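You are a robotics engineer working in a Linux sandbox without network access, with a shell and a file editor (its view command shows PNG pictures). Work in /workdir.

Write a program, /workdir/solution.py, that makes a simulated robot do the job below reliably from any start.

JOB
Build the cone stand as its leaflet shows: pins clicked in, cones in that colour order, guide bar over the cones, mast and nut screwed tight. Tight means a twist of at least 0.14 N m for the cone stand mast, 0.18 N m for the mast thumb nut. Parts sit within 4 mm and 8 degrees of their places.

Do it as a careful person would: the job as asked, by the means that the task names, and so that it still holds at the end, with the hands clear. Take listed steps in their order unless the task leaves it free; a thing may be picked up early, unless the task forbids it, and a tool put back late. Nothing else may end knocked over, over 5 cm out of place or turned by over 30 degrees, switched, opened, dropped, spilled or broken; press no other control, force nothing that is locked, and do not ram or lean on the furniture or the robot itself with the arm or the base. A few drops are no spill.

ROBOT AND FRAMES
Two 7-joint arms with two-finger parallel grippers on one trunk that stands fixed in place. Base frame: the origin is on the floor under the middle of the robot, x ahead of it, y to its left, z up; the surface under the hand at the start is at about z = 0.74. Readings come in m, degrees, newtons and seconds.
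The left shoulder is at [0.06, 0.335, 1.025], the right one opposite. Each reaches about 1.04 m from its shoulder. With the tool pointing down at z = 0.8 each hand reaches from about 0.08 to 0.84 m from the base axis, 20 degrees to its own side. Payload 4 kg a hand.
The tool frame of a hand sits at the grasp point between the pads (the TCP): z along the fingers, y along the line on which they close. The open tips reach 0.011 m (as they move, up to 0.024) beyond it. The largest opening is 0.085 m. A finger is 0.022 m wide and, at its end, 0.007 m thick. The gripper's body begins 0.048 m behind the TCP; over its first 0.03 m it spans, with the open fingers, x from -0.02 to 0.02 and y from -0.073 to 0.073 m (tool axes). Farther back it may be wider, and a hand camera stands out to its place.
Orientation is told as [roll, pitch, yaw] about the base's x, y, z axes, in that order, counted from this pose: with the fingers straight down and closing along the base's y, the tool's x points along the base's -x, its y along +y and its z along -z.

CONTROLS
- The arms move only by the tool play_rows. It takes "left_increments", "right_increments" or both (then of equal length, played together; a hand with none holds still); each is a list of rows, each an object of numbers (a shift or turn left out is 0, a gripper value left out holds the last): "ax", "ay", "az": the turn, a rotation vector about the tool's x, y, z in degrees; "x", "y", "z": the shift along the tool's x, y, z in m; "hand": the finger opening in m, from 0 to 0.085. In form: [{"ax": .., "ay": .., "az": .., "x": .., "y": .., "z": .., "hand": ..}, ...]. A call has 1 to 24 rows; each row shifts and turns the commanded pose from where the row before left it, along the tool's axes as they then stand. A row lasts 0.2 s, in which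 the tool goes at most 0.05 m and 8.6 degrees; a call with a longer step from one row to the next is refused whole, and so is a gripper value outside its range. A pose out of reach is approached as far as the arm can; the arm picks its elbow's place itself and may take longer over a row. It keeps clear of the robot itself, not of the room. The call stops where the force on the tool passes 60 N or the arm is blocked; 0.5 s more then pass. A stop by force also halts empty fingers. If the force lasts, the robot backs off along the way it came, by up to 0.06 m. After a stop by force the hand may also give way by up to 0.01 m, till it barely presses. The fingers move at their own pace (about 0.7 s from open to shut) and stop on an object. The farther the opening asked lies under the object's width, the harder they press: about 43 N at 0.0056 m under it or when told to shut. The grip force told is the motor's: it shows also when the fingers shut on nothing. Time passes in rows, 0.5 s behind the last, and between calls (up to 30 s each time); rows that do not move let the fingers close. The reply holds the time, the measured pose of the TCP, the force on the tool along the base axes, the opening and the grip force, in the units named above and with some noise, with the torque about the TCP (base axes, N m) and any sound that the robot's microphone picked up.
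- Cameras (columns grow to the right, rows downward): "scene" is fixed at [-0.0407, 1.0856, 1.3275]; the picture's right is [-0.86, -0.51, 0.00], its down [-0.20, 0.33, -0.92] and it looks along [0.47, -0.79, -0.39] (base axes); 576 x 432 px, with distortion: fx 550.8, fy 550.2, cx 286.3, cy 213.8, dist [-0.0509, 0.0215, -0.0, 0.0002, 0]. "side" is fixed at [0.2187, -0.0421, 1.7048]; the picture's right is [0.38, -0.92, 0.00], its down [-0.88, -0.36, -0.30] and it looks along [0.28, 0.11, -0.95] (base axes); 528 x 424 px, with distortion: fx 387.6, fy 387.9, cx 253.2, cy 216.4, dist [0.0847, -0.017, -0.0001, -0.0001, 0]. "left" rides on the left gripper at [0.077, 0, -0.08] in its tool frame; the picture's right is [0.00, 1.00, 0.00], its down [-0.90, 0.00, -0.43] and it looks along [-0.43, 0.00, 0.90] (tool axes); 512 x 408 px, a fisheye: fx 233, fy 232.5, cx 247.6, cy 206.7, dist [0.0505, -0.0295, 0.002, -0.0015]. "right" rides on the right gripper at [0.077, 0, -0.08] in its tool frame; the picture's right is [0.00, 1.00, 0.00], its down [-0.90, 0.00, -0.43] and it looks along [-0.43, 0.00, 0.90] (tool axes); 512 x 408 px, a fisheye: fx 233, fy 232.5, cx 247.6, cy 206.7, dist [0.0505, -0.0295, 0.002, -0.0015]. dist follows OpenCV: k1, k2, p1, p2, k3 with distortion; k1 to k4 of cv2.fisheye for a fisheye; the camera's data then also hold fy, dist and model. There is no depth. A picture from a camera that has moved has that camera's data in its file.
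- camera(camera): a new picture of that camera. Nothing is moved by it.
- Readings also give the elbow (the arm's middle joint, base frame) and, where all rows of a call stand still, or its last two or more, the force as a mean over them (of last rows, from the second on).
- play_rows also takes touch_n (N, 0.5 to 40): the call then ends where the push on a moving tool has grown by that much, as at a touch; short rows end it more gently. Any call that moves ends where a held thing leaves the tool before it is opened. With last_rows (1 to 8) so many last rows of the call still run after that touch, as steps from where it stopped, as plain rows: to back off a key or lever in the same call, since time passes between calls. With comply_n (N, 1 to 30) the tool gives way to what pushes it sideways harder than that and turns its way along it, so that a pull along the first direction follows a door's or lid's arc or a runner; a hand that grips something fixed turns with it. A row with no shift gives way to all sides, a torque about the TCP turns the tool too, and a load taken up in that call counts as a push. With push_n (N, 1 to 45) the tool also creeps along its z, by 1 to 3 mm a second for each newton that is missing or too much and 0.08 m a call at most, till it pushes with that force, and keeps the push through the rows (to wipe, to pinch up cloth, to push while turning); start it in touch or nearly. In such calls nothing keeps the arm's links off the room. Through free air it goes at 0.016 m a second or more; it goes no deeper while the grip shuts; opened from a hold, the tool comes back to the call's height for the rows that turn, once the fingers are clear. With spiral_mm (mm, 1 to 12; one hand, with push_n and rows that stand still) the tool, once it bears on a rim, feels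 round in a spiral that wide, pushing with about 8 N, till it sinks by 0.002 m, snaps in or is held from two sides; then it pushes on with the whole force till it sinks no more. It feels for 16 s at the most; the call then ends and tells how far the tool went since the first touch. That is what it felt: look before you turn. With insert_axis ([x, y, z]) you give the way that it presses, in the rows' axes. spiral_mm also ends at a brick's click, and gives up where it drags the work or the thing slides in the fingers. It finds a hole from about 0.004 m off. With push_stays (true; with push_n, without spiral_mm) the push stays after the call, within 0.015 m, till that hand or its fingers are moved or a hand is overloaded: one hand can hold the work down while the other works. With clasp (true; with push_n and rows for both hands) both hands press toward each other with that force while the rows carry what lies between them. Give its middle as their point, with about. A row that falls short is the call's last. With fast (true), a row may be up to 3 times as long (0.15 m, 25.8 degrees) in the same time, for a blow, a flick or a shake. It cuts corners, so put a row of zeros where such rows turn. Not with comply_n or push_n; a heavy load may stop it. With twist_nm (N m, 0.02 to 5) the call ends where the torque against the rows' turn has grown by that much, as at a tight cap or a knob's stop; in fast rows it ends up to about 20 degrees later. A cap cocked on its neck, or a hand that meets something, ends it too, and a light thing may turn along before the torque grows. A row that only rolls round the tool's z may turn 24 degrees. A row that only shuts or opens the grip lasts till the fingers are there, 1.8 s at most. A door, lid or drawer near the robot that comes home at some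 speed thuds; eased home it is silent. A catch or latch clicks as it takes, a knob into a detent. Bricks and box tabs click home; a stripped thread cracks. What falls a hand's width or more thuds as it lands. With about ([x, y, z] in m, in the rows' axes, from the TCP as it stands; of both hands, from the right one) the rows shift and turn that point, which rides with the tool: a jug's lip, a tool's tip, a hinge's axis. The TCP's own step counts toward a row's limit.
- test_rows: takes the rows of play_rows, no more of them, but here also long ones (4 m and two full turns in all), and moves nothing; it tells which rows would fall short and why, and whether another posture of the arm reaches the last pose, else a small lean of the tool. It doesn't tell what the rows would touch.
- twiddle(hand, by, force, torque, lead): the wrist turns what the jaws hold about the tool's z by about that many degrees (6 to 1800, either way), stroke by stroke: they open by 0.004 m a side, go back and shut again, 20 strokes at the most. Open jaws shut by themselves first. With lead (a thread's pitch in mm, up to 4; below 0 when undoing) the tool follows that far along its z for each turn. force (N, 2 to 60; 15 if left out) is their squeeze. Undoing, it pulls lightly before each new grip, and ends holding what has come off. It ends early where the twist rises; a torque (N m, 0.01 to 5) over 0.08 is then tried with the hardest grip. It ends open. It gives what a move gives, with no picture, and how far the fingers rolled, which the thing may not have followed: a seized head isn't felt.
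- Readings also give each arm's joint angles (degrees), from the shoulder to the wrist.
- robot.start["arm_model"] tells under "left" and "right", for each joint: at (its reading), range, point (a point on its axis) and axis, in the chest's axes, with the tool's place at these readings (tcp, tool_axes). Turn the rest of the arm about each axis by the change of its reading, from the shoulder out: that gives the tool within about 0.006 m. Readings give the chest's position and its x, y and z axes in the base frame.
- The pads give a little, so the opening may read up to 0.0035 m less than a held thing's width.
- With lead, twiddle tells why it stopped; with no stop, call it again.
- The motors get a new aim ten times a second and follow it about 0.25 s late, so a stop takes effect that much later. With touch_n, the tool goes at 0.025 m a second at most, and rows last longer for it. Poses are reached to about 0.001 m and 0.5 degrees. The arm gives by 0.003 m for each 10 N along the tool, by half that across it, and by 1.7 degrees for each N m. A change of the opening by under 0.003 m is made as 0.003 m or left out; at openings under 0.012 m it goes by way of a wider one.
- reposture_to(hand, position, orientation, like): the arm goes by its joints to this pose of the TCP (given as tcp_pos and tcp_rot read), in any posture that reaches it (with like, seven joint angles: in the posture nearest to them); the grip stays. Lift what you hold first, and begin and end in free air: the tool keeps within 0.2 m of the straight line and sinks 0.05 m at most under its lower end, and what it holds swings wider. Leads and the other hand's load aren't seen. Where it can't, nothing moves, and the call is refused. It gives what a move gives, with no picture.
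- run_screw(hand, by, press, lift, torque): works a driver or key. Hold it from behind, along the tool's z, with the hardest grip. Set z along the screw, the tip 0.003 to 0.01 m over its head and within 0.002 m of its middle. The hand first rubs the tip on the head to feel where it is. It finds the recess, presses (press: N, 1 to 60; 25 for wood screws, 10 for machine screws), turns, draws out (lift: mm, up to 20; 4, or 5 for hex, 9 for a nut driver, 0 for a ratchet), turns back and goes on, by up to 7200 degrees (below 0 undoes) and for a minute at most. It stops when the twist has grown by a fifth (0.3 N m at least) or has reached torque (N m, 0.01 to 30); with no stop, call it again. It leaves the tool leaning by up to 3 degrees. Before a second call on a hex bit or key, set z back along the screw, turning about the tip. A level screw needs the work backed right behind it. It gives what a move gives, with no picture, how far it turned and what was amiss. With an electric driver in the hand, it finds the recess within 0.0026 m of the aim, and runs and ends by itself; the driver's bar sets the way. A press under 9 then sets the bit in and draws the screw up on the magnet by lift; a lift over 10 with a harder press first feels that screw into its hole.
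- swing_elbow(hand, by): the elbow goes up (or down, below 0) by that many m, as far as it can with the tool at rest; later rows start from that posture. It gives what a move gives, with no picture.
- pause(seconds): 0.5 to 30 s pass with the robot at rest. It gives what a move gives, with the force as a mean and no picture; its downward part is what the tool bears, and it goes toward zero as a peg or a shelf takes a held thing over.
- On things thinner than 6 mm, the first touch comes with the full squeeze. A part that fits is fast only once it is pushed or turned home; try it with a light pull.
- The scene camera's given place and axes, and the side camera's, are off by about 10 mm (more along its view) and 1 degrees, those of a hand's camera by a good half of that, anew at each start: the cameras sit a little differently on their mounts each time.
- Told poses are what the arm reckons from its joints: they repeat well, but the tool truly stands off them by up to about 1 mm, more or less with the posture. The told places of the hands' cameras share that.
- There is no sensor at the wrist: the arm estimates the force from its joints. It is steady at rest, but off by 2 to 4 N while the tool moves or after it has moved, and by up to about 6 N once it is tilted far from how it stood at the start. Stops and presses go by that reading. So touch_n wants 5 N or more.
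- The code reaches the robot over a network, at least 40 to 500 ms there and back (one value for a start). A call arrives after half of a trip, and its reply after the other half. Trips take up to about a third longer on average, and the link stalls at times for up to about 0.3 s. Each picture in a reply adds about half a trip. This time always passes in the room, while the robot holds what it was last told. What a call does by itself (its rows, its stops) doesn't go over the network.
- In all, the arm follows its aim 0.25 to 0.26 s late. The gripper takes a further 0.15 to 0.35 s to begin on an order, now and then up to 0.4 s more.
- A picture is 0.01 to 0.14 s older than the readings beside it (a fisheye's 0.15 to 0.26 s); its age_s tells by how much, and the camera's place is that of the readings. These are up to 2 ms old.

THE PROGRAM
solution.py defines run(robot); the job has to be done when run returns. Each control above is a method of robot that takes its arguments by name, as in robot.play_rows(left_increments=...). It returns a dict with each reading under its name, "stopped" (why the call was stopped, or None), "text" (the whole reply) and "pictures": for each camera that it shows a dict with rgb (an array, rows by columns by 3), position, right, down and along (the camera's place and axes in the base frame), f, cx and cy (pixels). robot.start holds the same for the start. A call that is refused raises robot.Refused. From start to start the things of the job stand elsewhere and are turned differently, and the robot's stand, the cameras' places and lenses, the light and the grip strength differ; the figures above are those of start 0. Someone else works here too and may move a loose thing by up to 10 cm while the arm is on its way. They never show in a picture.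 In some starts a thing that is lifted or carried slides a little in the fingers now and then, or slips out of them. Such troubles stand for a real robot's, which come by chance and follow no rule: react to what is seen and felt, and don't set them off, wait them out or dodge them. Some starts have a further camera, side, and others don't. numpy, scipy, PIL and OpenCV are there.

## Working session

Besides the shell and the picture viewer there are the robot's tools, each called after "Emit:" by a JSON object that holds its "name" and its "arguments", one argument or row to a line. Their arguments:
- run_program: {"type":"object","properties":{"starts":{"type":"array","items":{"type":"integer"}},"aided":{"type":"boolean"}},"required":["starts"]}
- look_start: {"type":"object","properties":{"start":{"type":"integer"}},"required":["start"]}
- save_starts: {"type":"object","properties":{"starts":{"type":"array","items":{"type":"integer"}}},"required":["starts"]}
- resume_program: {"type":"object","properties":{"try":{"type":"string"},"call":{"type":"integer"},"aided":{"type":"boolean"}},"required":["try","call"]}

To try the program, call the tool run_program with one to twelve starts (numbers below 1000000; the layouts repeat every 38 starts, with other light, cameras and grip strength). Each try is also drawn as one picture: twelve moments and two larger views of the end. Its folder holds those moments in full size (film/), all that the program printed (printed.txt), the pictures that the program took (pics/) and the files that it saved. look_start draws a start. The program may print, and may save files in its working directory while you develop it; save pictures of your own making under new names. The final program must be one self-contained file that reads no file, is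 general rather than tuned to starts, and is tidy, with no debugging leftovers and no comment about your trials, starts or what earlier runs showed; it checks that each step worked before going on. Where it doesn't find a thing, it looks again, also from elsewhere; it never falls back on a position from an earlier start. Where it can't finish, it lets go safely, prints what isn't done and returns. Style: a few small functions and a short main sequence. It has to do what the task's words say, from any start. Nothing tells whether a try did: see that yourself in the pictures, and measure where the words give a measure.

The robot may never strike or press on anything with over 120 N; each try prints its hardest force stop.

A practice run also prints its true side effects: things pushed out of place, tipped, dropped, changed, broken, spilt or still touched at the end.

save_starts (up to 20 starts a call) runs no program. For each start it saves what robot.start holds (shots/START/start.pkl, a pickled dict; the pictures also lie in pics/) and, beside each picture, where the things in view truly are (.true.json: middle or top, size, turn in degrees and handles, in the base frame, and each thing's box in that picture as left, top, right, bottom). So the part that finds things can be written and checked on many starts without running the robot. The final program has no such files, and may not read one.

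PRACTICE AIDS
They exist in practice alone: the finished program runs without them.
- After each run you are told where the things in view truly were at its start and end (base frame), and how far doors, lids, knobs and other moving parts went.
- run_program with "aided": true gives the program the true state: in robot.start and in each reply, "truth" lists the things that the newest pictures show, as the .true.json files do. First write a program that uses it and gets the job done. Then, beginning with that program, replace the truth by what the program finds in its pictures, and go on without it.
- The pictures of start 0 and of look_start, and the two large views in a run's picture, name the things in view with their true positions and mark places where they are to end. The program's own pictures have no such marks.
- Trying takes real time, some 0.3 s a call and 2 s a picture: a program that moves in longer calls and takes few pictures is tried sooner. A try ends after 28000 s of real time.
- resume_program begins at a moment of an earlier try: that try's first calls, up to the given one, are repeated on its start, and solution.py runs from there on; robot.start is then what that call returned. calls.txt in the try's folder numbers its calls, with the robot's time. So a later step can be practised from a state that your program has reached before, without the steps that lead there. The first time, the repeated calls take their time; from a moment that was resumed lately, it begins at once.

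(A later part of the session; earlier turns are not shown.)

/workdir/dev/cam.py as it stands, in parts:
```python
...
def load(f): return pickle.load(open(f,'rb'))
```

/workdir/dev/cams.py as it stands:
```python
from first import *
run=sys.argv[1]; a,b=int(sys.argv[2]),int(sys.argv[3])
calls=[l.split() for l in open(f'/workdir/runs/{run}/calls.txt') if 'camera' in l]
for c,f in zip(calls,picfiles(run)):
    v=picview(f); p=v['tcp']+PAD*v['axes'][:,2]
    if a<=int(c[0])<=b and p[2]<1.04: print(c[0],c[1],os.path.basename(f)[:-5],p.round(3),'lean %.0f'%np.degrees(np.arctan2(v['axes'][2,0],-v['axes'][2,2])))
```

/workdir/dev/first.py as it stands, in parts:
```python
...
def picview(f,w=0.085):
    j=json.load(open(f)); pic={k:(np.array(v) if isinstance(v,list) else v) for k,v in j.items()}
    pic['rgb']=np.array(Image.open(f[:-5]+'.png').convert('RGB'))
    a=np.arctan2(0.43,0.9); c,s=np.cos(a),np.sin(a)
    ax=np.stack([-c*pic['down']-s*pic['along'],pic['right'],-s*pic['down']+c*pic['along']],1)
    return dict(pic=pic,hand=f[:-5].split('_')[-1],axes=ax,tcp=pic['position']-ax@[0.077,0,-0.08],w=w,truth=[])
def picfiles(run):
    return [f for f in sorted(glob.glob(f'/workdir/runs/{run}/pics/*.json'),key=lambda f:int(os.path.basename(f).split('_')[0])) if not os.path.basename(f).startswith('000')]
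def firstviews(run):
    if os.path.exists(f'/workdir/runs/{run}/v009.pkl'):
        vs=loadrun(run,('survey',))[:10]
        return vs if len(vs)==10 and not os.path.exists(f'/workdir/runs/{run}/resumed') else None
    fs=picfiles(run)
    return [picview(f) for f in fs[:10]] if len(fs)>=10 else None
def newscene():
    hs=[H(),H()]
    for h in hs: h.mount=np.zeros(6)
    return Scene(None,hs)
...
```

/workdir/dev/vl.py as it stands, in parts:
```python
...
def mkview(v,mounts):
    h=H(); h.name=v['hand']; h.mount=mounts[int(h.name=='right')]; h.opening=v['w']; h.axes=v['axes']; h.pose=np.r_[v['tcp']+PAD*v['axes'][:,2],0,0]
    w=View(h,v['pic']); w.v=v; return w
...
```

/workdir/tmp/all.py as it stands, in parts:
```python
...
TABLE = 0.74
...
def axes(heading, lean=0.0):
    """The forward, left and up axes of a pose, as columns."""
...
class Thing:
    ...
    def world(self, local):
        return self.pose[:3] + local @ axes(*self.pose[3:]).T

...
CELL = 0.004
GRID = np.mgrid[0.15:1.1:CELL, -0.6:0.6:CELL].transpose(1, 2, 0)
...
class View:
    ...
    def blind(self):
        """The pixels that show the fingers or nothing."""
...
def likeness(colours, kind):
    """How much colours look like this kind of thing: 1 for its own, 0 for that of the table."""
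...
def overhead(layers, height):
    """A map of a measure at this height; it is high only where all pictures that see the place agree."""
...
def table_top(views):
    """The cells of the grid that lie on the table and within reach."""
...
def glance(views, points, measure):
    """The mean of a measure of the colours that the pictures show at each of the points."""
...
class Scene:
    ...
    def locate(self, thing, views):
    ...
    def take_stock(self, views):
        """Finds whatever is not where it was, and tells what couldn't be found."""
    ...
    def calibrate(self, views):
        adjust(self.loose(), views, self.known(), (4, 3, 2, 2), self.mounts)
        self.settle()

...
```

Emit:
{"name": "run_program", "arguments": {
  "starts": [170,171,172,173,174,175,176,177,178,179]
}}

```text
start 170: the program ran to its end; ended at 1246 s after 661 calls; force stops 0; side effects: none; picture: runs/059_start170/film.png
truly, at the start (base frame, m): cone stand base middle [0.677, 0.133, 0.748], turned -101.0 degrees; cone holder middle [0.497, 0.034, 0.762], turned 74.0 degrees; hemming thread cone middle [0.622, -0.175, 0.789], turned 175.0 degrees; cone holder middle [0.704, -0.12, 0.762], turned 31.0 degrees; hemming thread cone middle [0.714, -0.248, 0.789], turned -51.0 degrees; cone holder middle [0.402, 0.031, 0.762], turned 134.0 degrees; hemming thread cone middle [0.44, -0.181, 0.789], turned 70.0 degrees; thread guide bar middle [0.449, 0.178, 0.746], turned -106.0 degrees; cone stand mast middle [0.722, -0.043, 0.869], turned -91.0 degrees; spool pin middle [0.577, -0.04, 0.796], turned -91.0 degrees; spool pin middle [0.622, -0.041, 0.796], turned -91.0 degrees; spool pin middle [0.667, -0.042, 0.796], turned -91.0 degrees; mast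 thumb nut middle [0.522, -0.106, 0.747], turned -44.0 degrees; quilt block frame middle [0.595, 0.385, 0.749], turned -90.0 degrees; pin block middle [0.652, -0.042, 0.753], turned -91.0 degrees; cone stand leaflet middle [0.874, 0.046, 0.873], turned -89.0 degrees
truly, at the end (base frame, m): cone stand base middle [0.677, 0.132, 0.748], turned -101.0 degrees; cone holder middle [0.655, 0.136, 0.778], turned 85.0 degrees; hemming thread cone middle [0.669, 0.204, 0.81], turned 175.0 degrees; cone holder middle [0.642, 0.068, 0.778], turned 31.0 degrees; hemming thread cone middle [0.654, 0.136, 0.81], turned -52.0 degrees; cone holder middle [0.668, 0.205, 0.778], turned 133.0 degrees; hemming thread cone middle [0.643, 0.068, 0.81], turned 70.0 degrees; thread guide bar middle [0.686, 0.13, 0.952], turned -99.0 degrees; cone stand mast middle [0.714, 0.125, 0.859], turned -118.0 degrees; spool pin middle [0.668, 0.205, 0.786], turned -91.0 degrees; spool pin middle [0.655, 0.136, 0.786], turned -61.0 degrees; spool pin middle [0.642, 0.068, 0.786], turned -90.0 degrees; mast thumb nut middle [0.714, 0.125, 0.966], turned -61.0 degrees; square patch middle [0.495, 0.535, 0.753], turned -90.0 degrees; strip patch middle [0.525, 0.6, 0.753], turned -90.0 degrees; strip patch middle [0.54, 0.665, 0.753], turned -90.0 degrees

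start 171: the program ran to its end; ended at 1090 s after 640 calls; force stops 0; side effects: none; picture: runs/059_start171/film.png
truly, at the start (base frame, m): cone stand base middle [0.652, 0.125, 0.748], turned -91.0 degrees; cone holder middle [0.521, -0.171, 0.762], turned -47.0 degrees; hemming thread cone middle [0.645, -0.29, 0.789], turned -39.0 degrees; cone holder middle [0.301, -0.016, 0.762], turned 82.0 degrees; hemming thread cone middle [0.648, -0.185, 0.789], turned -4.0 degrees; cone holder middle [0.748, -0.251, 0.762], turned -154.0 degrees; hemming thread cone middle [0.338, -0.17, 0.789], turned 97.0 degrees; thread guide bar middle [0.436, 0.124, 0.746], turned -171.0 degrees; cone stand mast middle [0.694, -0.072, 0.869], turned -87.0 degrees; spool pin middle [0.549, -0.08, 0.796], turned -87.0 degrees; spool pin middle [0.594, -0.077, 0.796], turned -87.0 degrees; spool pin middle [0.639, -0.075, 0.796], turned -87.0 degrees; mast thumb nut middle [0.471, -0.036, 0.747], turned -109.0 degrees; pin block middle [0.624, -0.076, 0.753], turned -87.0 degrees; quilt block frame middle [0.595, 0.385, 0.749], turned -90.0 degrees; cone stand leaflet middle [0.842, 0.015, 0.873], turned -88.0 degrees
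truly, at the end (base frame, m): cone stand base middle [0.652, 0.125, 0.748], turned -91.0 degrees; cone holder middle [0.63, 0.125, 0.778], turned -37.0 degrees; hemming thread cone middle [0.632, 0.195, 0.81], turned -50.0 degrees; cone holder middle [0.631, 0.195, 0.778], turned 83.0 degrees; hemming thread cone middle [0.63, 0.125, 0.81], turned -4.0 degrees; cone holder middle [0.628, 0.055, 0.778], turned -154.0 degrees; hemming thread cone middle [0.629, 0.055, 0.81], turned 98.0 degrees; thread guide bar middle [0.661, 0.125, 0.952], turned -92.0 degrees; cone stand mast middle [0.689, 0.124, 0.859], turned -115.0 degrees; spool pin middle [0.631, 0.195, 0.786], turned -79.0 degrees; spool pin middle [0.63, 0.125, 0.786], turned -47.0 degrees; spool pin middle [0.628, 0.055, 0.786], turned -87.0 degrees; mast thumb nut middle [0.689, 0.124, 0.966], turned -122.0 degrees; square patch middle [0.495, 0.535, 0.753], turned -90.0 degrees; strip patch middle [0.525, 0.6, 0.753], turned -90.0 degrees; strip patch middle [0.54, 0.665, 0.753], turned -90.0 degrees

start 172: the program ran to its end; ended at 1129 s after 726 calls; force stops 0; side effects: none; picture: runs/059_start172/film.png
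truly, at the start (base frame, m): cone stand base middle [0.759, 0.283, 0.748], turned -94.0 degrees; cone holder middle [0.518, 0.075, 0.762], turned 9.0 degrees; hemming thread cone middle [0.392, -0.016, 0.789], turned -105.0 degrees; cone holder middle [0.722, -0.012, 0.762], turned 110.0 degrees; hemming thread cone middle [0.594, 0.019, 0.789], turned -177.0 degrees; cone holder middle [0.578, -0.079, 0.762], turned -93.0 degrees; hemming thread cone middle [0.692, -0.131, 0.789], turned 81.0 degrees; thread guide bar middle [0.629, 0.313, 0.746], turned -96.0 degrees; cone stand mast middle [0.728, 0.11, 0.869], turned -89.0 degrees; spool pin middle [0.583, 0.108, 0.796], turned -89.0 degrees; spool pin middle [0.628, 0.109, 0.796], turned -89.0 degrees; spool pin middle [0.673, 0.109, 0.796], turned -89.0 degrees; mast thumb nut middle [0.528, 0.258, 0.747], turned 32.0 degrees; pin block middle [0.658, 0.109, 0.753], turned -89.0 degrees; quilt block frame middle [0.695, 0.535, 0.749], turned -90.0 degrees; square patch middle [0.595, 0.685, 0.753], turned -90.0 degrees
truly, at the end (base frame, m): cone stand base middle [0.759, 0.283, 0.748], turned -94.0 degrees; cone holder middle [0.742, 0.354, 0.778], turned 9.0 degrees; hemming thread cone middle [0.743, 0.355, 0.81], turned -105.0 degrees; cone holder middle [0.733, 0.214, 0.778], turned 139.0 degrees; hemming thread cone middle [0.739, 0.284, 0.81], turned -177.0 degrees; cone holder middle [0.737, 0.284, 0.778], turned -73.0 degrees; hemming thread cone middle [0.734, 0.214, 0.81], turned 80.0 degrees; thread guide bar middle [0.768, 0.283, 0.952], turned -95.0 degrees; cone stand mast middle [0.797, 0.28, 0.859], turned -49.0 degrees; spool pin middle [0.741, 0.354, 0.786], turned -90.0 degrees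; spool pin middle [0.737, 0.284, 0.786], turned -71.0 degrees; spool pin middle [0.732, 0.214, 0.786], turned -88.0 degrees; mast thumb nut middle [0.797, 0.28, 0.966], turned -29.0 degrees; square patch middle [0.595, 0.685, 0.753], turned -90.0 degrees; quilt block frame middle [0.695, 0.535, 0.749], turned -90.0 degrees
Trying again because the holder has been moved.

start 173: the program ran to its end; ended at 1425 s after 705 calls; force stops 0; side effects: none; picture: runs/059_start173/film.png
truly, at the start (base frame, m): cone stand base middle [0.63, 0.149, 0.748], turned -83.0 degrees; cone holder middle [0.505, -0.138, 0.762], turned 30.0 degrees; hemming thread cone middle [0.535, -0.259, 0.789], turned -111.0 degrees; cone holder middle [0.472, -0.006, 0.762], turned -28.0 degrees; hemming thread cone middle [0.396, -0.183, 0.789], turned -49.0 degrees; cone holder middle [0.356, -0.083, 0.762], turned -105.0 degrees; hemming thread cone middle [0.714, -0.263, 0.789], turned 32.0 degrees; thread guide bar middle [0.406, 0.107, 0.746], turned -4.0 degrees; cone stand mast middle [0.693, -0.037, 0.869], turned -89.0 degrees; spool pin middle [0.548, -0.04, 0.796], turned -89.0 degrees; spool pin middle [0.593, -0.039, 0.796], turned -89.0 degrees; spool pin middle [0.638, -0.038, 0.796], turned -89.0 degrees; mast thumb nut middle [0.399, -0.003, 0.747], turned 66.0 degrees; pin block middle [0.623, -0.038, 0.753], turned -89.0 degrees; quilt block frame middle [0.595, 0.385, 0.749], turned -90.0 degrees
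truly, at the end (base frame, m): cone stand base middle [0.63, 0.149, 0.748], turned -83.0 degrees; cone holder middle [0.616, 0.076, 0.778], turned 134.0 degrees; hemming thread cone middle [0.601, 0.217, 0.81], turned -111.0 degrees; cone holder middle [0.6, 0.216, 0.778], turned -28.0 degrees; hemming thread cone middle [0.608, 0.147, 0.81], turned -49.0 degrees; cone holder middle [0.608, 0.146, 0.778], turned -56.0 degrees; hemming thread cone middle [0.616, 0.078, 0.81], turned 31.0 degrees; thread guide bar middle [0.639, 0.149, 0.952], turned -83.0 degrees; cone stand mast middle [0.667, 0.153, 0.859], turned -117.0 degrees; spool pin middle [0.6, 0.216, 0.786], turned -80.0 degrees; spool pin middle [0.608, 0.146, 0.786], turned -38.0 degrees; spool pin middle [0.616, 0.076, 0.786], turned -91.0 degrees; mast thumb nut middle [0.667, 0.153, 0.966], turned 46.0 degrees; square patch middle [0.495, 0.535, 0.753], turned -90.0 degrees; strip patch middle [0.525, 0.6, 0.753], turned -90.0 degrees; strip patch middle [0.54, 0.665, 0.753], turned -90.0 degrees
Trying again because the holder doesn't go down on its post.

start 174: the program ran to its end; ended at 1329 s after 677 calls; force stops 0; side effects: none; picture: runs/059_start174/film.png
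truly, at the start (base frame, m): cone stand base middle [0.644, 0.187, 0.748], turned -103.0 degrees; cone holder middle [0.503, -0.097, 0.762], turned 103.0 degrees; hemming thread cone middle [0.586, -0.174, 0.789], turned -176.0 degrees; cone holder middle [0.419, -0.055, 0.762], turned -165.0 degrees; hemming thread cone middle [0.704, -0.09, 0.789], turned -15.0 degrees; cone holder middle [0.762, -0.224, 0.762], turned 165.0 degrees; hemming thread cone middle [0.614, -0.086, 0.789], turned 41.0 degrees; thread guide bar middle [0.434, 0.224, 0.746], turned 120.0 degrees; cone stand mast middle [0.698, -0.006, 0.869], turned -97.0 degrees; spool pin middle [0.555, 0.012, 0.796], turned -97.0 degrees; spool pin middle [0.599, 0.006, 0.796], turned -97.0 degrees; spool pin middle [0.644, 0.001, 0.796], turned -97.0 degrees; mast thumb nut middle [0.493, -0.004, 0.747], turned -76.0 degrees; quilt block frame middle [0.595, 0.435, 0.749], turned -90.0 degrees; pin block middle [0.629, 0.003, 0.753], turned -97.0 degrees
truly, at the end (base frame, m): cone stand base middle [0.644, 0.187, 0.748], turned -103.0 degrees; cone holder middle [0.623, 0.192, 0.778], turned 113.0 degrees; hemming thread cone middle [0.639, 0.261, 0.81], turned -177.0 degrees; cone holder middle [0.638, 0.26, 0.778], turned -166.0 degrees; hemming thread cone middle [0.622, 0.192, 0.81], turned -15.0 degrees; cone holder middle [0.607, 0.124, 0.778], turned 165.0 degrees; hemming thread cone middle [0.608, 0.124, 0.81], turned 38.0 degrees; thread guide bar middle [0.653, 0.186, 0.952], turned 78.0 degrees; cone stand mast middle [0.681, 0.179, 0.859], turned -113.0 degrees; spool pin middle [0.637, 0.26, 0.786], turned -88.0 degrees; spool pin middle [0.622, 0.192, 0.786], turned -56.0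 degrees; spool pin middle [0.607, 0.124, 0.786], turned -98.0 degrees; mast thumb nut middle [0.681, 0.179, 0.966], turned -91.0 degrees; square patch middle [0.495, 0.585, 0.753], turned -90.0 degrees; strip patch middle [0.525, 0.65, 0.753], turned -90.0 degrees; quilt block frame middle [0.595, 0.435, 0.749], turned -90.0 degrees
Trying again because the bar slipped out of the fingers.

start 175: the program ran to its end; ended at 1321 s after 665 calls; force stops 0; side effects: none; picture: runs/059_start175/film.png
truly, at the start (base frame, m): cone stand base middle [0.667, 0.128, 0.748], turned -103.0 degrees; cone holder middle [0.72, -0.12, 0.762], turned -159.0 degrees; hemming thread cone middle [0.403, -0.278, 0.789], turned -153.0 degrees; cone holder middle [0.458, -0.17, 0.762], turned -125.0 degrees; hemming thread cone middle [0.587, -0.25, 0.789], turned -136.0 degrees; cone holder middle [0.684, -0.237, 0.762], turned 96.0 degrees; hemming thread cone middle [0.555, -0.15, 0.789], turned -102.0 degrees; thread guide bar middle [0.439, 0.236, 0.746], turned 168.0 degrees; cone stand mast middle [0.664, -0.044, 0.869], turned -96.0 degrees; spool pin middle [0.52, -0.029, 0.796], turned -96.0 degrees; spool pin middle [0.565, -0.034, 0.796], turned -96.0 degrees; spool pin middle [0.609, -0.038, 0.796], turned -96.0 degrees; mast thumb nut middle [0.51, 0.06, 0.747], turned -156.0 degrees; pin block middle [0.594, -0.037, 0.753], turned -96.0 degrees; quilt block frame middle [0.645, 0.385, 0.749], turned -90.0 degrees; cone stand leaflet middle [0.918, 0.014, 0.873], turned -91.0 degrees
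truly, at the end (base frame, m): cone stand base middle [0.667, 0.128, 0.748], turned -103.0 degrees; cone holder middle [0.646, 0.133, 0.778], turned -160.0 degrees; hemming thread cone middle [0.663, 0.201, 0.81], turned -153.0 degrees; cone holder middle [0.662, 0.201, 0.778], turned -126.0 degrees; hemming thread cone middle [0.646, 0.133, 0.81], turned -136.0 degrees; cone holder middle [0.63, 0.065, 0.778], turned 95.0 degrees; hemming thread cone middle [0.631, 0.065, 0.81], turned -101.0 degrees; thread guide bar middle [0.676, 0.126, 0.952], turned -102.0 degrees; cone stand mast middle [0.704, 0.12, 0.859], turned -124.0 degrees; spool pin middle [0.661, 0.201, 0.786], turned -98.0 degrees; spool pin middle [0.646, 0.133, 0.786], turned -54.0 degrees; spool pin middle [0.63, 0.065, 0.786], turned -76.0 degrees; mast thumb nut middle [0.704, 0.12, 0.966], turned 138.0 degrees; square patch middle [0.545, 0.535, 0.753], turned -90.0 degrees; strip patch middle [0.575, 0.6, 0.753], turned -90.0 degrees; strip patch middle [0.59, 0.665, 0.753], turned -90.0 degrees

start 176: the program ran to its end; ended at 1399 s after 812 calls; force stops 0; side effects: none; picture: runs/059_start176/film.png
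truly, at the start (base frame, m): cone stand base middle [0.68, 0.107, 0.748], turned 86.0 degrees; cone holder middle [0.377, -0.211, 0.762], turned -66.0 degrees; hemming thread cone middle [0.27, -0.099, 0.789], turned 87.0 degrees; cone holder middle [0.608, -0.196, 0.762], turned 9.0 degrees; hemming thread cone middle [0.511, -0.232, 0.789], turned -76.0 degrees; cone holder middle [0.689, -0.343, 0.762], turned -149.0 degrees; hemming thread cone middle [0.433, -0.119, 0.789], turned -168.0 degrees; thread guide bar middle [0.411, 0.033, 0.746], turned -68.0 degrees; cone stand mast middle [0.727, -0.101, 0.869], turned -96.0 degrees; spool pin middle [0.582, -0.085, 0.796], turned -96.0 degrees; spool pin middle [0.627, -0.09, 0.796], turned -96.0 degrees; spool pin middle [0.672, -0.095, 0.796], turned -96.0 degrees; mast thumb nut middle [0.572, -0.359, 0.747], turned 77.0 degrees; pin block middle [0.657, -0.093, 0.753], turned -96.0 degrees; quilt block frame middle [0.595, 0.335, 0.749], turned -90.0 degrees; cone stand leaflet middle [0.872, -0.042, 0.873], turned -91.0 degrees
truly, at the end (base frame, m): cone stand base middle [0.68, 0.107, 0.748], turned 86.0 degrees; cone holder middle [0.697, 0.036, 0.778], turned -127.0 degrees; hemming thread cone middle [0.696, 0.035, 0.81], turned 33.0 degrees; cone holder middle [0.702, 0.105, 0.778], turned -31.0 degrees; hemming thread cone middle [0.7, 0.105, 0.81], turned -76.0 degrees; cone holder middle [0.707, 0.175, 0.778], turned -159.0 degrees; hemming thread cone middle [0.706, 0.175, 0.81], turned -168.0 degrees; thread guide bar middle [0.67, 0.107, 0.952], turned 85.0 degrees; cone stand mast middle [0.642, 0.109, 0.859], turned -105.0 degrees; spool pin middle [0.697, 0.035, 0.786], turned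 -66.0 degrees; spool pin middle [0.702, 0.105, 0.786], turned 165.0 degrees; spool pin middle [0.707, 0.175, 0.786], turned -105.0 degrees; mast thumb nut middle [0.642, 0.109, 0.966], turned 55.0 degrees; square patch middle [0.495, 0.485, 0.753], turned -90.0 degrees; strip patch middle [0.525, 0.55, 0.753], turned -90.0 degrees; strip patch middle [0.54, 0.615, 0.753], turned -90.0 degrees
Trying again because the pink has been moved.
Trying again because the orange slipped out of the fingers.
Trying again because the bar slipped out of the fingers.

start 177: the program ran to its end; ended at 1170 s after 625 calls; force stops 0; side effects: none; picture: runs/059_start177/film.png
truly, at the start (base frame, m): cone stand base middle [0.699, 0.281, 0.748], turned 94.0 degrees; cone holder middle [0.406, 0.181, 0.762], turned 104.0 degrees; hemming thread cone middle [0.597, -0.019, 0.789], turned -124.0 degrees; cone holder middle [0.388, 0.277, 0.762], turned -87.0 degrees; hemming thread cone middle [0.685, -0.011, 0.789], turned -20.0 degrees; cone holder middle [0.569, 0.211, 0.762], turned 83.0 degrees; hemming thread cone middle [0.514, -0.015, 0.789], turned 91.0 degrees; thread guide bar middle [0.536, 0.344, 0.746], turned -86.0 degrees; cone stand mast middle [0.665, 0.076, 0.869], turned -93.0 degrees; spool pin middle [0.52, 0.083, 0.796], turned -93.0 degrees; spool pin middle [0.565, 0.081, 0.796], turned -93.0 degrees; spool pin middle [0.61, 0.079, 0.796], turned -93.0 degrees; mast thumb nut middle [0.312, 0.123, 0.747], turned 107.0 degrees; quilt block frame middle [0.595, 0.535, 0.749], turned -90.0 degrees
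truly, at the end (base frame, m): cone stand base middle [0.699, 0.281, 0.748], turned 94.0 degrees; cone holder middle [0.721, 0.282, 0.778], turned 104.0 degrees; hemming thread cone middle [0.724, 0.212, 0.81], turned -123.0 degrees; cone holder middle [0.725, 0.212, 0.778], turned -106.0 degrees; hemming thread cone middle [0.72, 0.281, 0.81], turned -19.0 degrees; cone holder middle [0.717, 0.352, 0.778], turned 83.0 degrees; hemming thread cone middle [0.715, 0.352, 0.81], turned 92.0 degrees; thread guide bar middle [0.689, 0.28, 0.952], turned 94.0 degrees; cone stand mast middle [0.661, 0.278, 0.859], turned -74.0 degrees; spool pin middle [0.725, 0.212, 0.786], turned -83.0 degrees; spool pin middle [0.721, 0.282, 0.786], turned -53.0 degrees; spool pin middle [0.717, 0.352, 0.786], turned -91.0 degrees; mast thumb nut middle [0.661, 0.278, 0.966], turned 79.0 degrees; quilt block frame middle [0.595, 0.535, 0.749], turned -90.0 degrees; square patch middle [0.495, 0.685, 0.753], turned -90.0 degrees; strip patch middle [0.525, 0.75, 0.753], turned -90.0 degrees

start 178: the program ran to its end; ended at 991 s after 587 calls; force stops 0; side effects: none; picture: runs/059_start178/film.png
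truly, at the start (base frame, m): cone stand base middle [0.638, 0.244, 0.748], turned -89.0 degrees; cone holder middle [0.677, -0.155, 0.762], turned 75.0 degrees; hemming thread cone middle [0.516, -0.099, 0.789], turned 159.0 degrees; cone holder middle [0.431, 0.176, 0.762], turned 173.0 degrees; hemming thread cone middle [0.594, -0.075, 0.789], turned 93.0 degrees; cone holder middle [0.693, -0.054, 0.762], turned -69.0 degrees; hemming thread cone middle [0.38, -0.019, 0.789], turned -78.0 degrees; thread guide bar middle [0.471, 0.322, 0.746], turned -3.0 degrees; cone stand mast middle [0.644, 0.096, 0.869], turned -77.0 degrees; spool pin middle [0.503, 0.063, 0.796], turned -77.0 degrees; spool pin middle [0.547, 0.073, 0.796], turned -77.0 degrees; spool pin middle [0.591, 0.083, 0.796], turned -77.0 degrees; mast thumb nut middle [0.417, 0.102, 0.747], turned -84.0 degrees; quilt block frame middle [0.595, 0.485, 0.749], turned -90.0 degrees; square patch middle [0.495, 0.635, 0.753], turned -90.0 degrees; strip patch middle [0.645, 0.635, 0.753], turned -90.0 degrees
truly, at the end (base frame, m): cone stand base middle [0.638, 0.244, 0.748], turned -89.0 degrees; cone holder middle [0.617, 0.174, 0.778], turned 75.0 degrees; hemming thread cone middle [0.615, 0.313, 0.81], turned 159.0 degrees; cone holder middle [0.615, 0.314, 0.778], turned 172.0 degrees; hemming thread cone middle [0.616, 0.244, 0.81], turned 93.0 degrees; cone holder middle [0.616, 0.243, 0.778], turned -60.0 degrees; hemming thread cone middle [0.617, 0.174, 0.81], turned -77.0 degrees; thread guide bar middle [0.647, 0.243, 0.952], turned -87.0 degrees; cone stand mast middle [0.676, 0.245, 0.859], turned -67.0 degrees; spool pin middle [0.614, 0.314, 0.786], turned -79.0 degrees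; spool pin middle [0.616, 0.244, 0.786], turned -47.0 degrees; spool pin middle [0.617, 0.174, 0.786], turned -77.0 degrees; mast thumb nut middle [0.676, 0.245, 0.966], turned -109.0 degrees; square patch middle [0.495, 0.635, 0.753], turned -90.0 degrees; quilt block frame middle [0.595, 0.485, 0.749], turned -90.0 degrees; strip patch middle [0.525, 0.7, 0.753], turned -90.0 degrees

start 179: the program ran to its end; ended at 1128 s after 706 calls; force stops 0; side effects: none; picture: runs/059_start179/film.png
truly, at the start (base frame, m): cone stand base middle [0.705, 0.061, 0.748], turned -101.0 degrees; cone holder middle [0.5, -0.204, 0.762], turned -122.0 degrees; hemming thread cone middle [0.779, -0.234, 0.789], turned 101.0 degrees; cone holder middle [0.375, 0.044, 0.762], turned -6.0 degrees; hemming thread cone middle [0.765, -0.318, 0.789], turned -168.0 degrees; cone holder middle [0.6, -0.185, 0.762], turned -149.0 degrees; hemming thread cone middle [0.415, -0.21, 0.789], turned -106.0 degrees; thread guide bar middle [0.526, 0.081, 0.746], turned -57.0 degrees; cone stand mast middle [0.722, -0.107, 0.869], turned -89.0 degrees; spool pin middle [0.577, -0.11, 0.796], turned -89.0 degrees; spool pin middle [0.622, -0.109, 0.796], turned -89.0 degrees; spool pin middle [0.667, -0.108, 0.796], turned -89.0 degrees; mast thumb nut middle [0.565, -0.045, 0.747], turned -132.0 degrees; pin block middle [0.652, -0.109, 0.753], turned -89.0 degrees; quilt block frame middle [0.645, 0.335, 0.749], turned -90.0 degrees; square patch middle [0.545, 0.485, 0.753], turned -90.0 degrees
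truly, at the end (base frame, m): cone stand base middle [0.705, 0.061, 0.748], turned -101.0 degrees; cone holder middle [0.684, 0.065, 0.778], turned -92.0 degrees; hemming thread cone middle [0.697, 0.134, 0.81], turned 101.0 degrees; cone holder middle [0.697, 0.134, 0.778], turned -7.0 degrees; hemming thread cone middle [0.683, 0.065, 0.81], turned -168.0 degrees; cone holder middle [0.67, -0.003, 0.778], turned -150.0 degrees; hemming thread cone middle [0.67, -0.004, 0.81], turned -105.0 degrees; thread guide bar middle [0.714, 0.059, 0.952], turned -101.0 degrees; cone stand mast middle [0.742, 0.054, 0.859], turned -126.0 degrees; spool pin middle [0.697, 0.134, 0.786], turned -90.0 degrees; spool pin middle [0.683, 0.065, 0.786], turned -39.0 degrees; spool pin middle [0.67, -0.003, 0.786], turned -88.0 degrees; mast thumb nut middle [0.742, 0.054, 0.966], turned -107.0 degrees; square patch middle [0.545, 0.485, 0.753], turned -90.0 degrees; strip patch middle [0.575, 0.55, 0.753], turned -90.0 degrees; strip patch middle [0.59, 0.615, 0.753], turned -90.0 degrees
```

```bash
cd /workdir; cp -r src old/src_ctx10b; ./py cams.py 059_start174 300 700; cat runs/059_start174/printed.txt
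```

```text
309 595.8 352_right [0.608 0.126 0.878] lean 15
319 620.5 363_left [ 0.586 -0.171  0.87 ] lean 15
323 624.6 367_left [ 0.587 -0.172  0.861] lean 15
333 639.6 378_left [0.638 0.261 0.942] lean 15
341 654.4 386_left [ 0.703 -0.088  0.869] lean 25
344 657.2 389_left [ 0.704 -0.088  0.863] lean 25
352 670.7 398_left [0.622 0.193 0.943] lean 25
360 684.5 406_left [ 0.615 -0.084  0.871] lean 15
363 687.5 409_left [ 0.613 -0.084  0.862] lean 15
372 700.5 419_left [0.608 0.126 0.941] lean 15
380 715.9 427_left [0.408 0.212 0.854] lean 15
383 719.2 430_left [0.41  0.212 0.774] lean 15
429 807.0 478_right [0.489 0.152 0.852] lean 0
432 810.3 481_right [0.489 0.15  0.773] lean 0
481 909.3 532_left [0.48  0.082 0.852] lean 0
484 912.5 536_left [0.479 0.083 0.772] lean 0
492 924.6 544_left [0.682 0.182 0.997] lean -0
501 939.2 553_left [ 0.494 -0.002  0.856] lean 15
505 943.4 557_left [ 0.493 -0.001  0.779] lean 15
514 958.0 566_left [0.681 0.18  1.002] lean 15
525 973.4 578_left [0.681 0.181 0.999] lean -0
621 1205.0 678_left [0.682 0.181 1.   ] lean -0
Trying again because the bar slipped out of the fingers.
```

View /workdir/runs/059_start174/film.png

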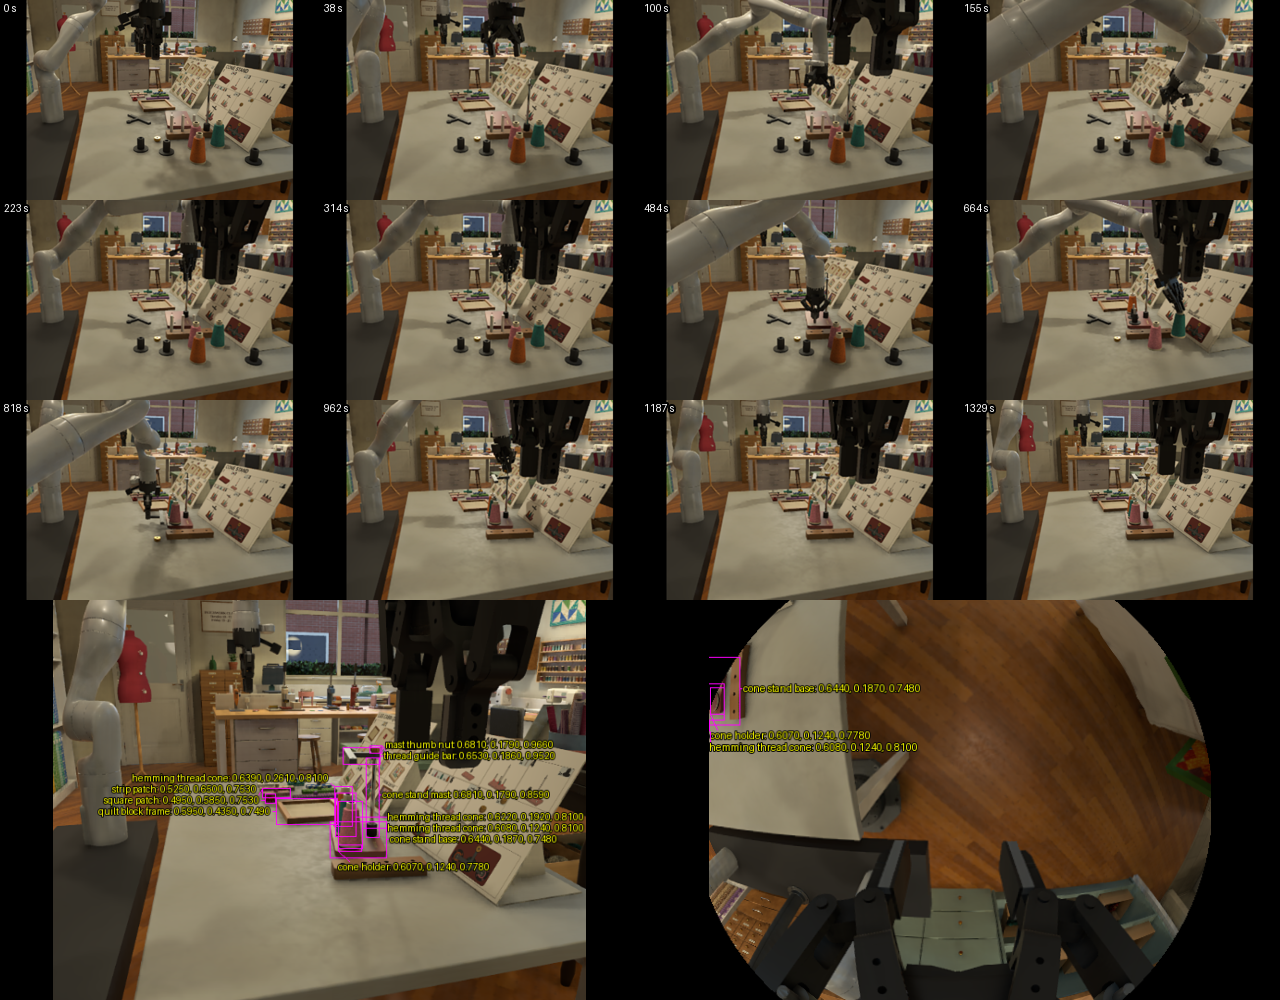

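```bash
cd /workdir && python - <<'E'
import cv2,numpy as np
ims=[]
for n in ('427_left','430_left','478_right','481_right','532_left','536_left'):
    im=cv2.imread(f'/workdir/runs/059_start174/pics/{n}.png'); im=(255*(im/255.)**.65).astype(np.uint8)
    ims.append(cv2.resize(im[40:320,70:430],None,fx=1.5,fy=1.5,interpolation=cv2.INTER_CUBIC))
cv2.imwrite('/workdir/tmp/m.png',np.vstack([np.hstack(ims[0::2]),np.hstack(ims[1::2])]))
E
sed -n 383,396p runs/059_start174/calls.txt
```

```text
383 719.2 s camera
384 721.2 s play_rows
385 722.3 s play_rows
386 723.4 s play_rows
387 724.5 s play_rows
388 726.2 s play_rows
389 727.5 s play_rows
390 728.6 s play_rows
391 733.5 s play_rows
392 735.2 s play_rows
393 737.4 s play_rows
394 742.1 s play_rows
395 743.2 s play_rows
396 743.6 s camera
```

View /workdir/tmp/m.png

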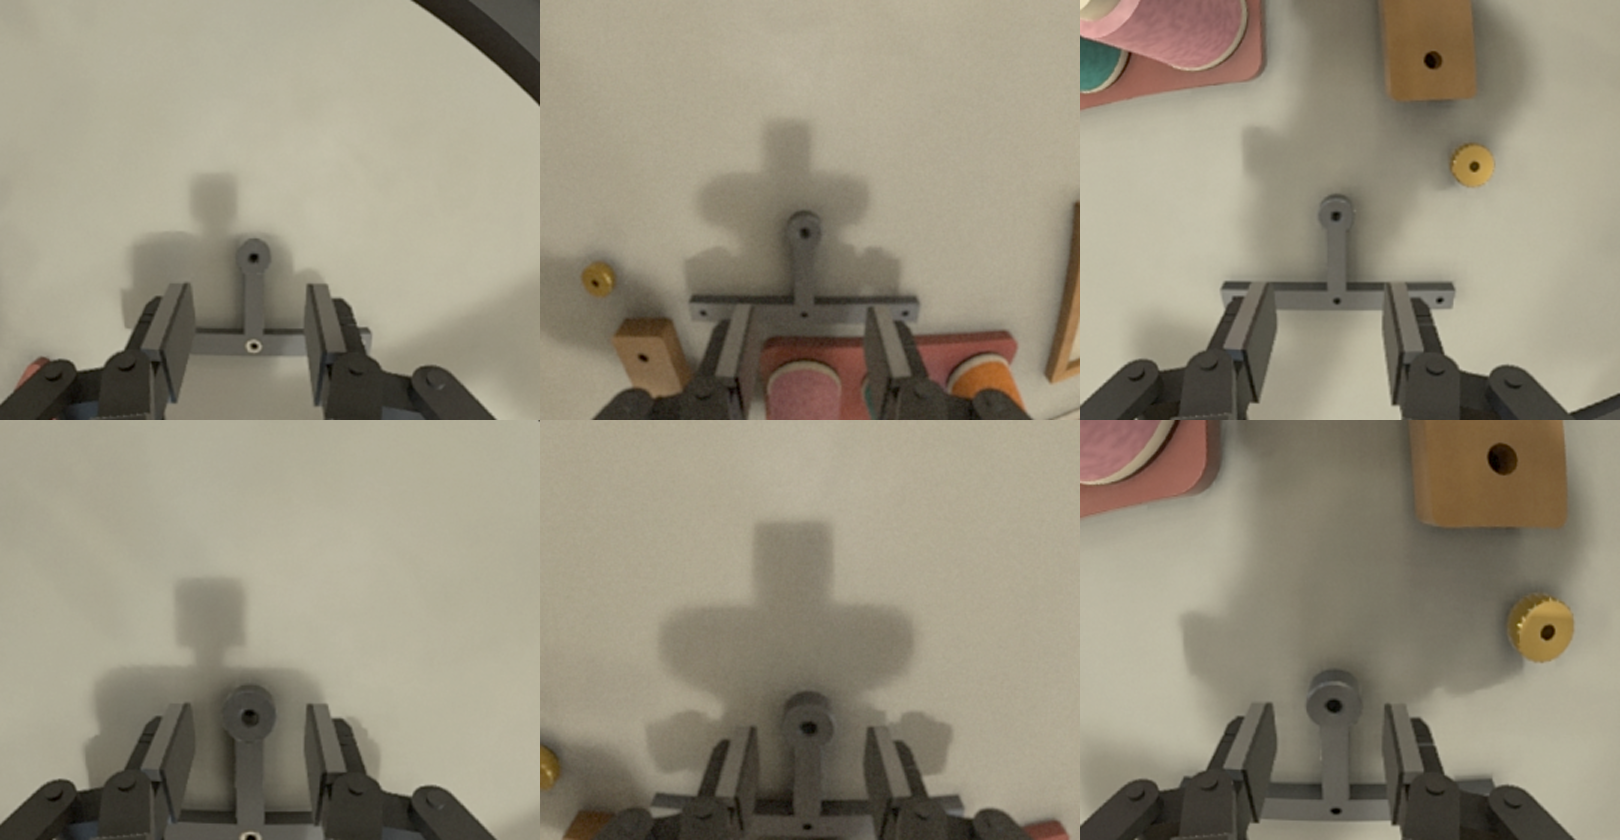

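```bash
cd /workdir && cat > dev/eye1.py <<'E'
from first import *
import vl
note=lambda *a:None; vl.note=note
def eyelets(bar, views):
    """How much lighter the bar's crosspiece is round its holes than between them: its top has white eyelets."""
    ring = 0.0035 * axes(np.arange(0, 360, 30))[..., 0]
    spots = np.array([(0.06, y, 0.01) for y in (-0.07, 0, 0.07, -0.055, 0.015, 0.055)])
    light = glance(views, bar.world(spots[:, None] + ring), lambda colours: colours[..., 2])
    return light[:3].mean() - light[3:].mean()
if __name__=='__main__':
  if sys.argv[1]=='up':
    out=[]
    for f in sorted(glob.glob('/workdir/tmp/first/*.pkl'))[::2]:
        d=pickle.load(open(f,'rb')); vs=firstviews(d['run']); mounts=list(d['mounts'])
        views=[mkview(v,mounts) for v in vs]; bar=Thing('bar',[p for k,p,l in d['things'] if k=='bar'][0])
        out.append((round(float(eyelets(bar,views)),2),d['run']))
    print(sorted(out)[:8],sorted(out)[-3:],np.median([o[0] for o in out]),len(out))
  else:
    run='059_start174'; fs=picfiles(run); calls=[int(l.split()[0]) for l in open(f'/workdir/runs/{run}/calls.txt') if 'camera' in l]
    S=newscene(); views=[mkview(picview(f),S.mounts) for f in fs[:18]]; S.take_stock(views[:10]); S.calibrate(views); bar=S.things[10]
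    print('first',eyelets(bar,views[:10]))
    for t in S.things[4:10]+S.things[12:]: t.seat=None; t.lost=True
    for a in (396,440):
        i=next(i for i,c in enumerate(calls) if c>=a); views=[mkview(picview(f,0.04),S.mounts) for f in fs[i:i+10]]
        bar.lost=True; S.locate(bar,views); print(calls[i:i+10],bar.pose,bar.fallen,eyelets(bar,views))
E
(./py eye1.py up > tmp/a.txt & ./py eye1.py down > tmp/b.txt; wait); cat tmp/a.txt tmp/b.txt; grep -nE 'candidate orange|DROP' runs/058_start19/log.txt | head -16 | cut -c1-200
```

```text
[(0.24, '042_start111'), (0.25, '040_start97'), (0.26, '040_start107'), (0.26, '042_start109'), (0.27, '038_start89'), (0.27, '042_start121'), (0.28, '040_start102'), (0.28, '040_start99')] [(0.35, '035_start85'), (0.36, '038_start91'), (0.36, '045_start127')] 0.3 28
first 0.306366872147279
[396, 399, 402, 405, 408, 412, 415, 418, 421, 424] [  0.489   0.15    0.74  347.794   0.   ] False -0.11614744492988593
[446, 449, 452, 455, 458, 462, 466, 471, 474, 477] [  0.479   0.082   0.74  166.477   0.   ] False -0.15383386683669215
10:[46]    candidate orange False 0.49 0.68 [ 0.645 -0.291  0.74   1.617 -0.   ] [0.4, -0.7]
122:[522] DROP holder 9 11
184:[810] DROP orange 3 15
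190:[869]    candidate orange False 0.19 0.32 [ 0.698 -0.073  0.74   0.235 -0.   ] [49.5, 112.0]
191:[869]    candidate orange False 0.18 0.21 [ 0.659 -0.075  0.74  -0.261 -0.   ] [11.4, 109.6]
192:[869]    candidate orange False 0.19 0.22 [ 0.618 -0.078  0.74  -0.066 -0.   ] [-30.2, 107.2]
193:[869]    candidate orange False 0.18 0.27 [ 0.552 -0.081  0.74  -0.068  0.   ] [-95.7, 103.9]
194:[869]    candidate orange True 0.26 0.69 [  0.645  -0.074   0.759 181.015 107.561] ('L', [43.5, 111.9, -45.2], 'tilt', 0)
195:[869]    candidate orange True 0.18 0.34 [ 0.699 -0.073  0.74   3.696  1.08 ] ('L', [49.8, 112.3, -0.2], 'tilt', 0)
196:[869]    candidate orange True 0.17 0.35 [  0.653  -0.073   0.74  -16.266 -20.041] ('L', [21.0, 107.2, -3.4], 'tilt', 0)
197:[869]    candidate orange True 0.18 0.33 [  0.613  -0.076   0.741 -18.763 -17.097] ('L', [-21.3, 104.8, -1.0], 'tilt', 0)
198:[869]    candidate orange True 0.17 0.26 [ 0.552 -0.081  0.742 -2.966  0.289] ('L', [-95.8, 103.6, 1.6], 'tilt', 0)
216:[1015]    candidate orange False 0.23 0.41 [ 0.518  0.051  0.74  -1.907 -0.   ] [-130.1, 236.4]
217:[1015]    candidate orange False 0.23 0.36 [ 0.521  0.092  0.74  -1.023 -0.   ] [-127.2, 277.3]
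218:[1015]    candidate orange False 0.25 0.34 [ 0.523  0.128  0.74  -1.098 -0.   ] [-124.5, 312.8]
219:[1015]    candidate orange False 0.27 0.31 [ 0.529  0.185  0.74  -1.306 -0.   ] [-118.7, 369.9]
```

```bash
cd /workdir && cat > dev/t19.py <<'E'
from first import *
run='058_start19'
allv=[load(f) for f in sorted(glob.glob(f'/workdir/runs/{run}/v*.pkl'))[:130]]
idx=[i for i,v in enumerate(allv) if v['label']=='survey']; print(idx)
mounts=list(allv[30]['mounts']); T=0
for k in range(0,len(idx)-9,10):
    views=[mkview(allv[i],mounts) for i in idx[k:k+10]]; t=table_top(views); T=np.maximum(T,t)
    i=int((0.615-0.15)/CELL); ys=GRID[i,:,1][T[i]>0]; print(idx[k],'y range at x=.615',ys.min(),ys.max())
    if k==30: keep=views
plain = overhead([(view, view.plain.astype(np.float32), view.blind()) for view in keep], TABLE)
im=np.dstack([plain*255,T*120,overhead([(v,likeness(v.colours,'orange'),v.blind()) for v in keep],0.765).clip(0,1)*255]).clip(0,255).astype(np.uint8)
im=cv2.resize(im[::-1,::-1],(512,408),interpolation=cv2.INTER_NEAREST)
cv2.imwrite('/workdir/tmp/m.png',np.hstack([im]+[v.picture['rgb'][...,::-1] for v in keep if v.name=='right'][2:4]))
E
./py t19.py
```

```text
[0, 1, 2, 3, 4, 5, 6, 7, 8, 9, 60, 61, 62, 63, 64, 65, 66, 67, 68, 69, 84, 85, 86, 87, 88, 89, 90, 91, 92, 93, 112, 113, 114, 115, 116, 117, 118, 119, 120, 121]
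0 y range at x=.615 -0.33999999999999997 0.596
60 y range at x=.615 -0.33999999999999997 0.596
84 y range at x=.615 -0.33999999999999997 0.596
112 y range at x=.615 -0.33999999999999997 0.596
```

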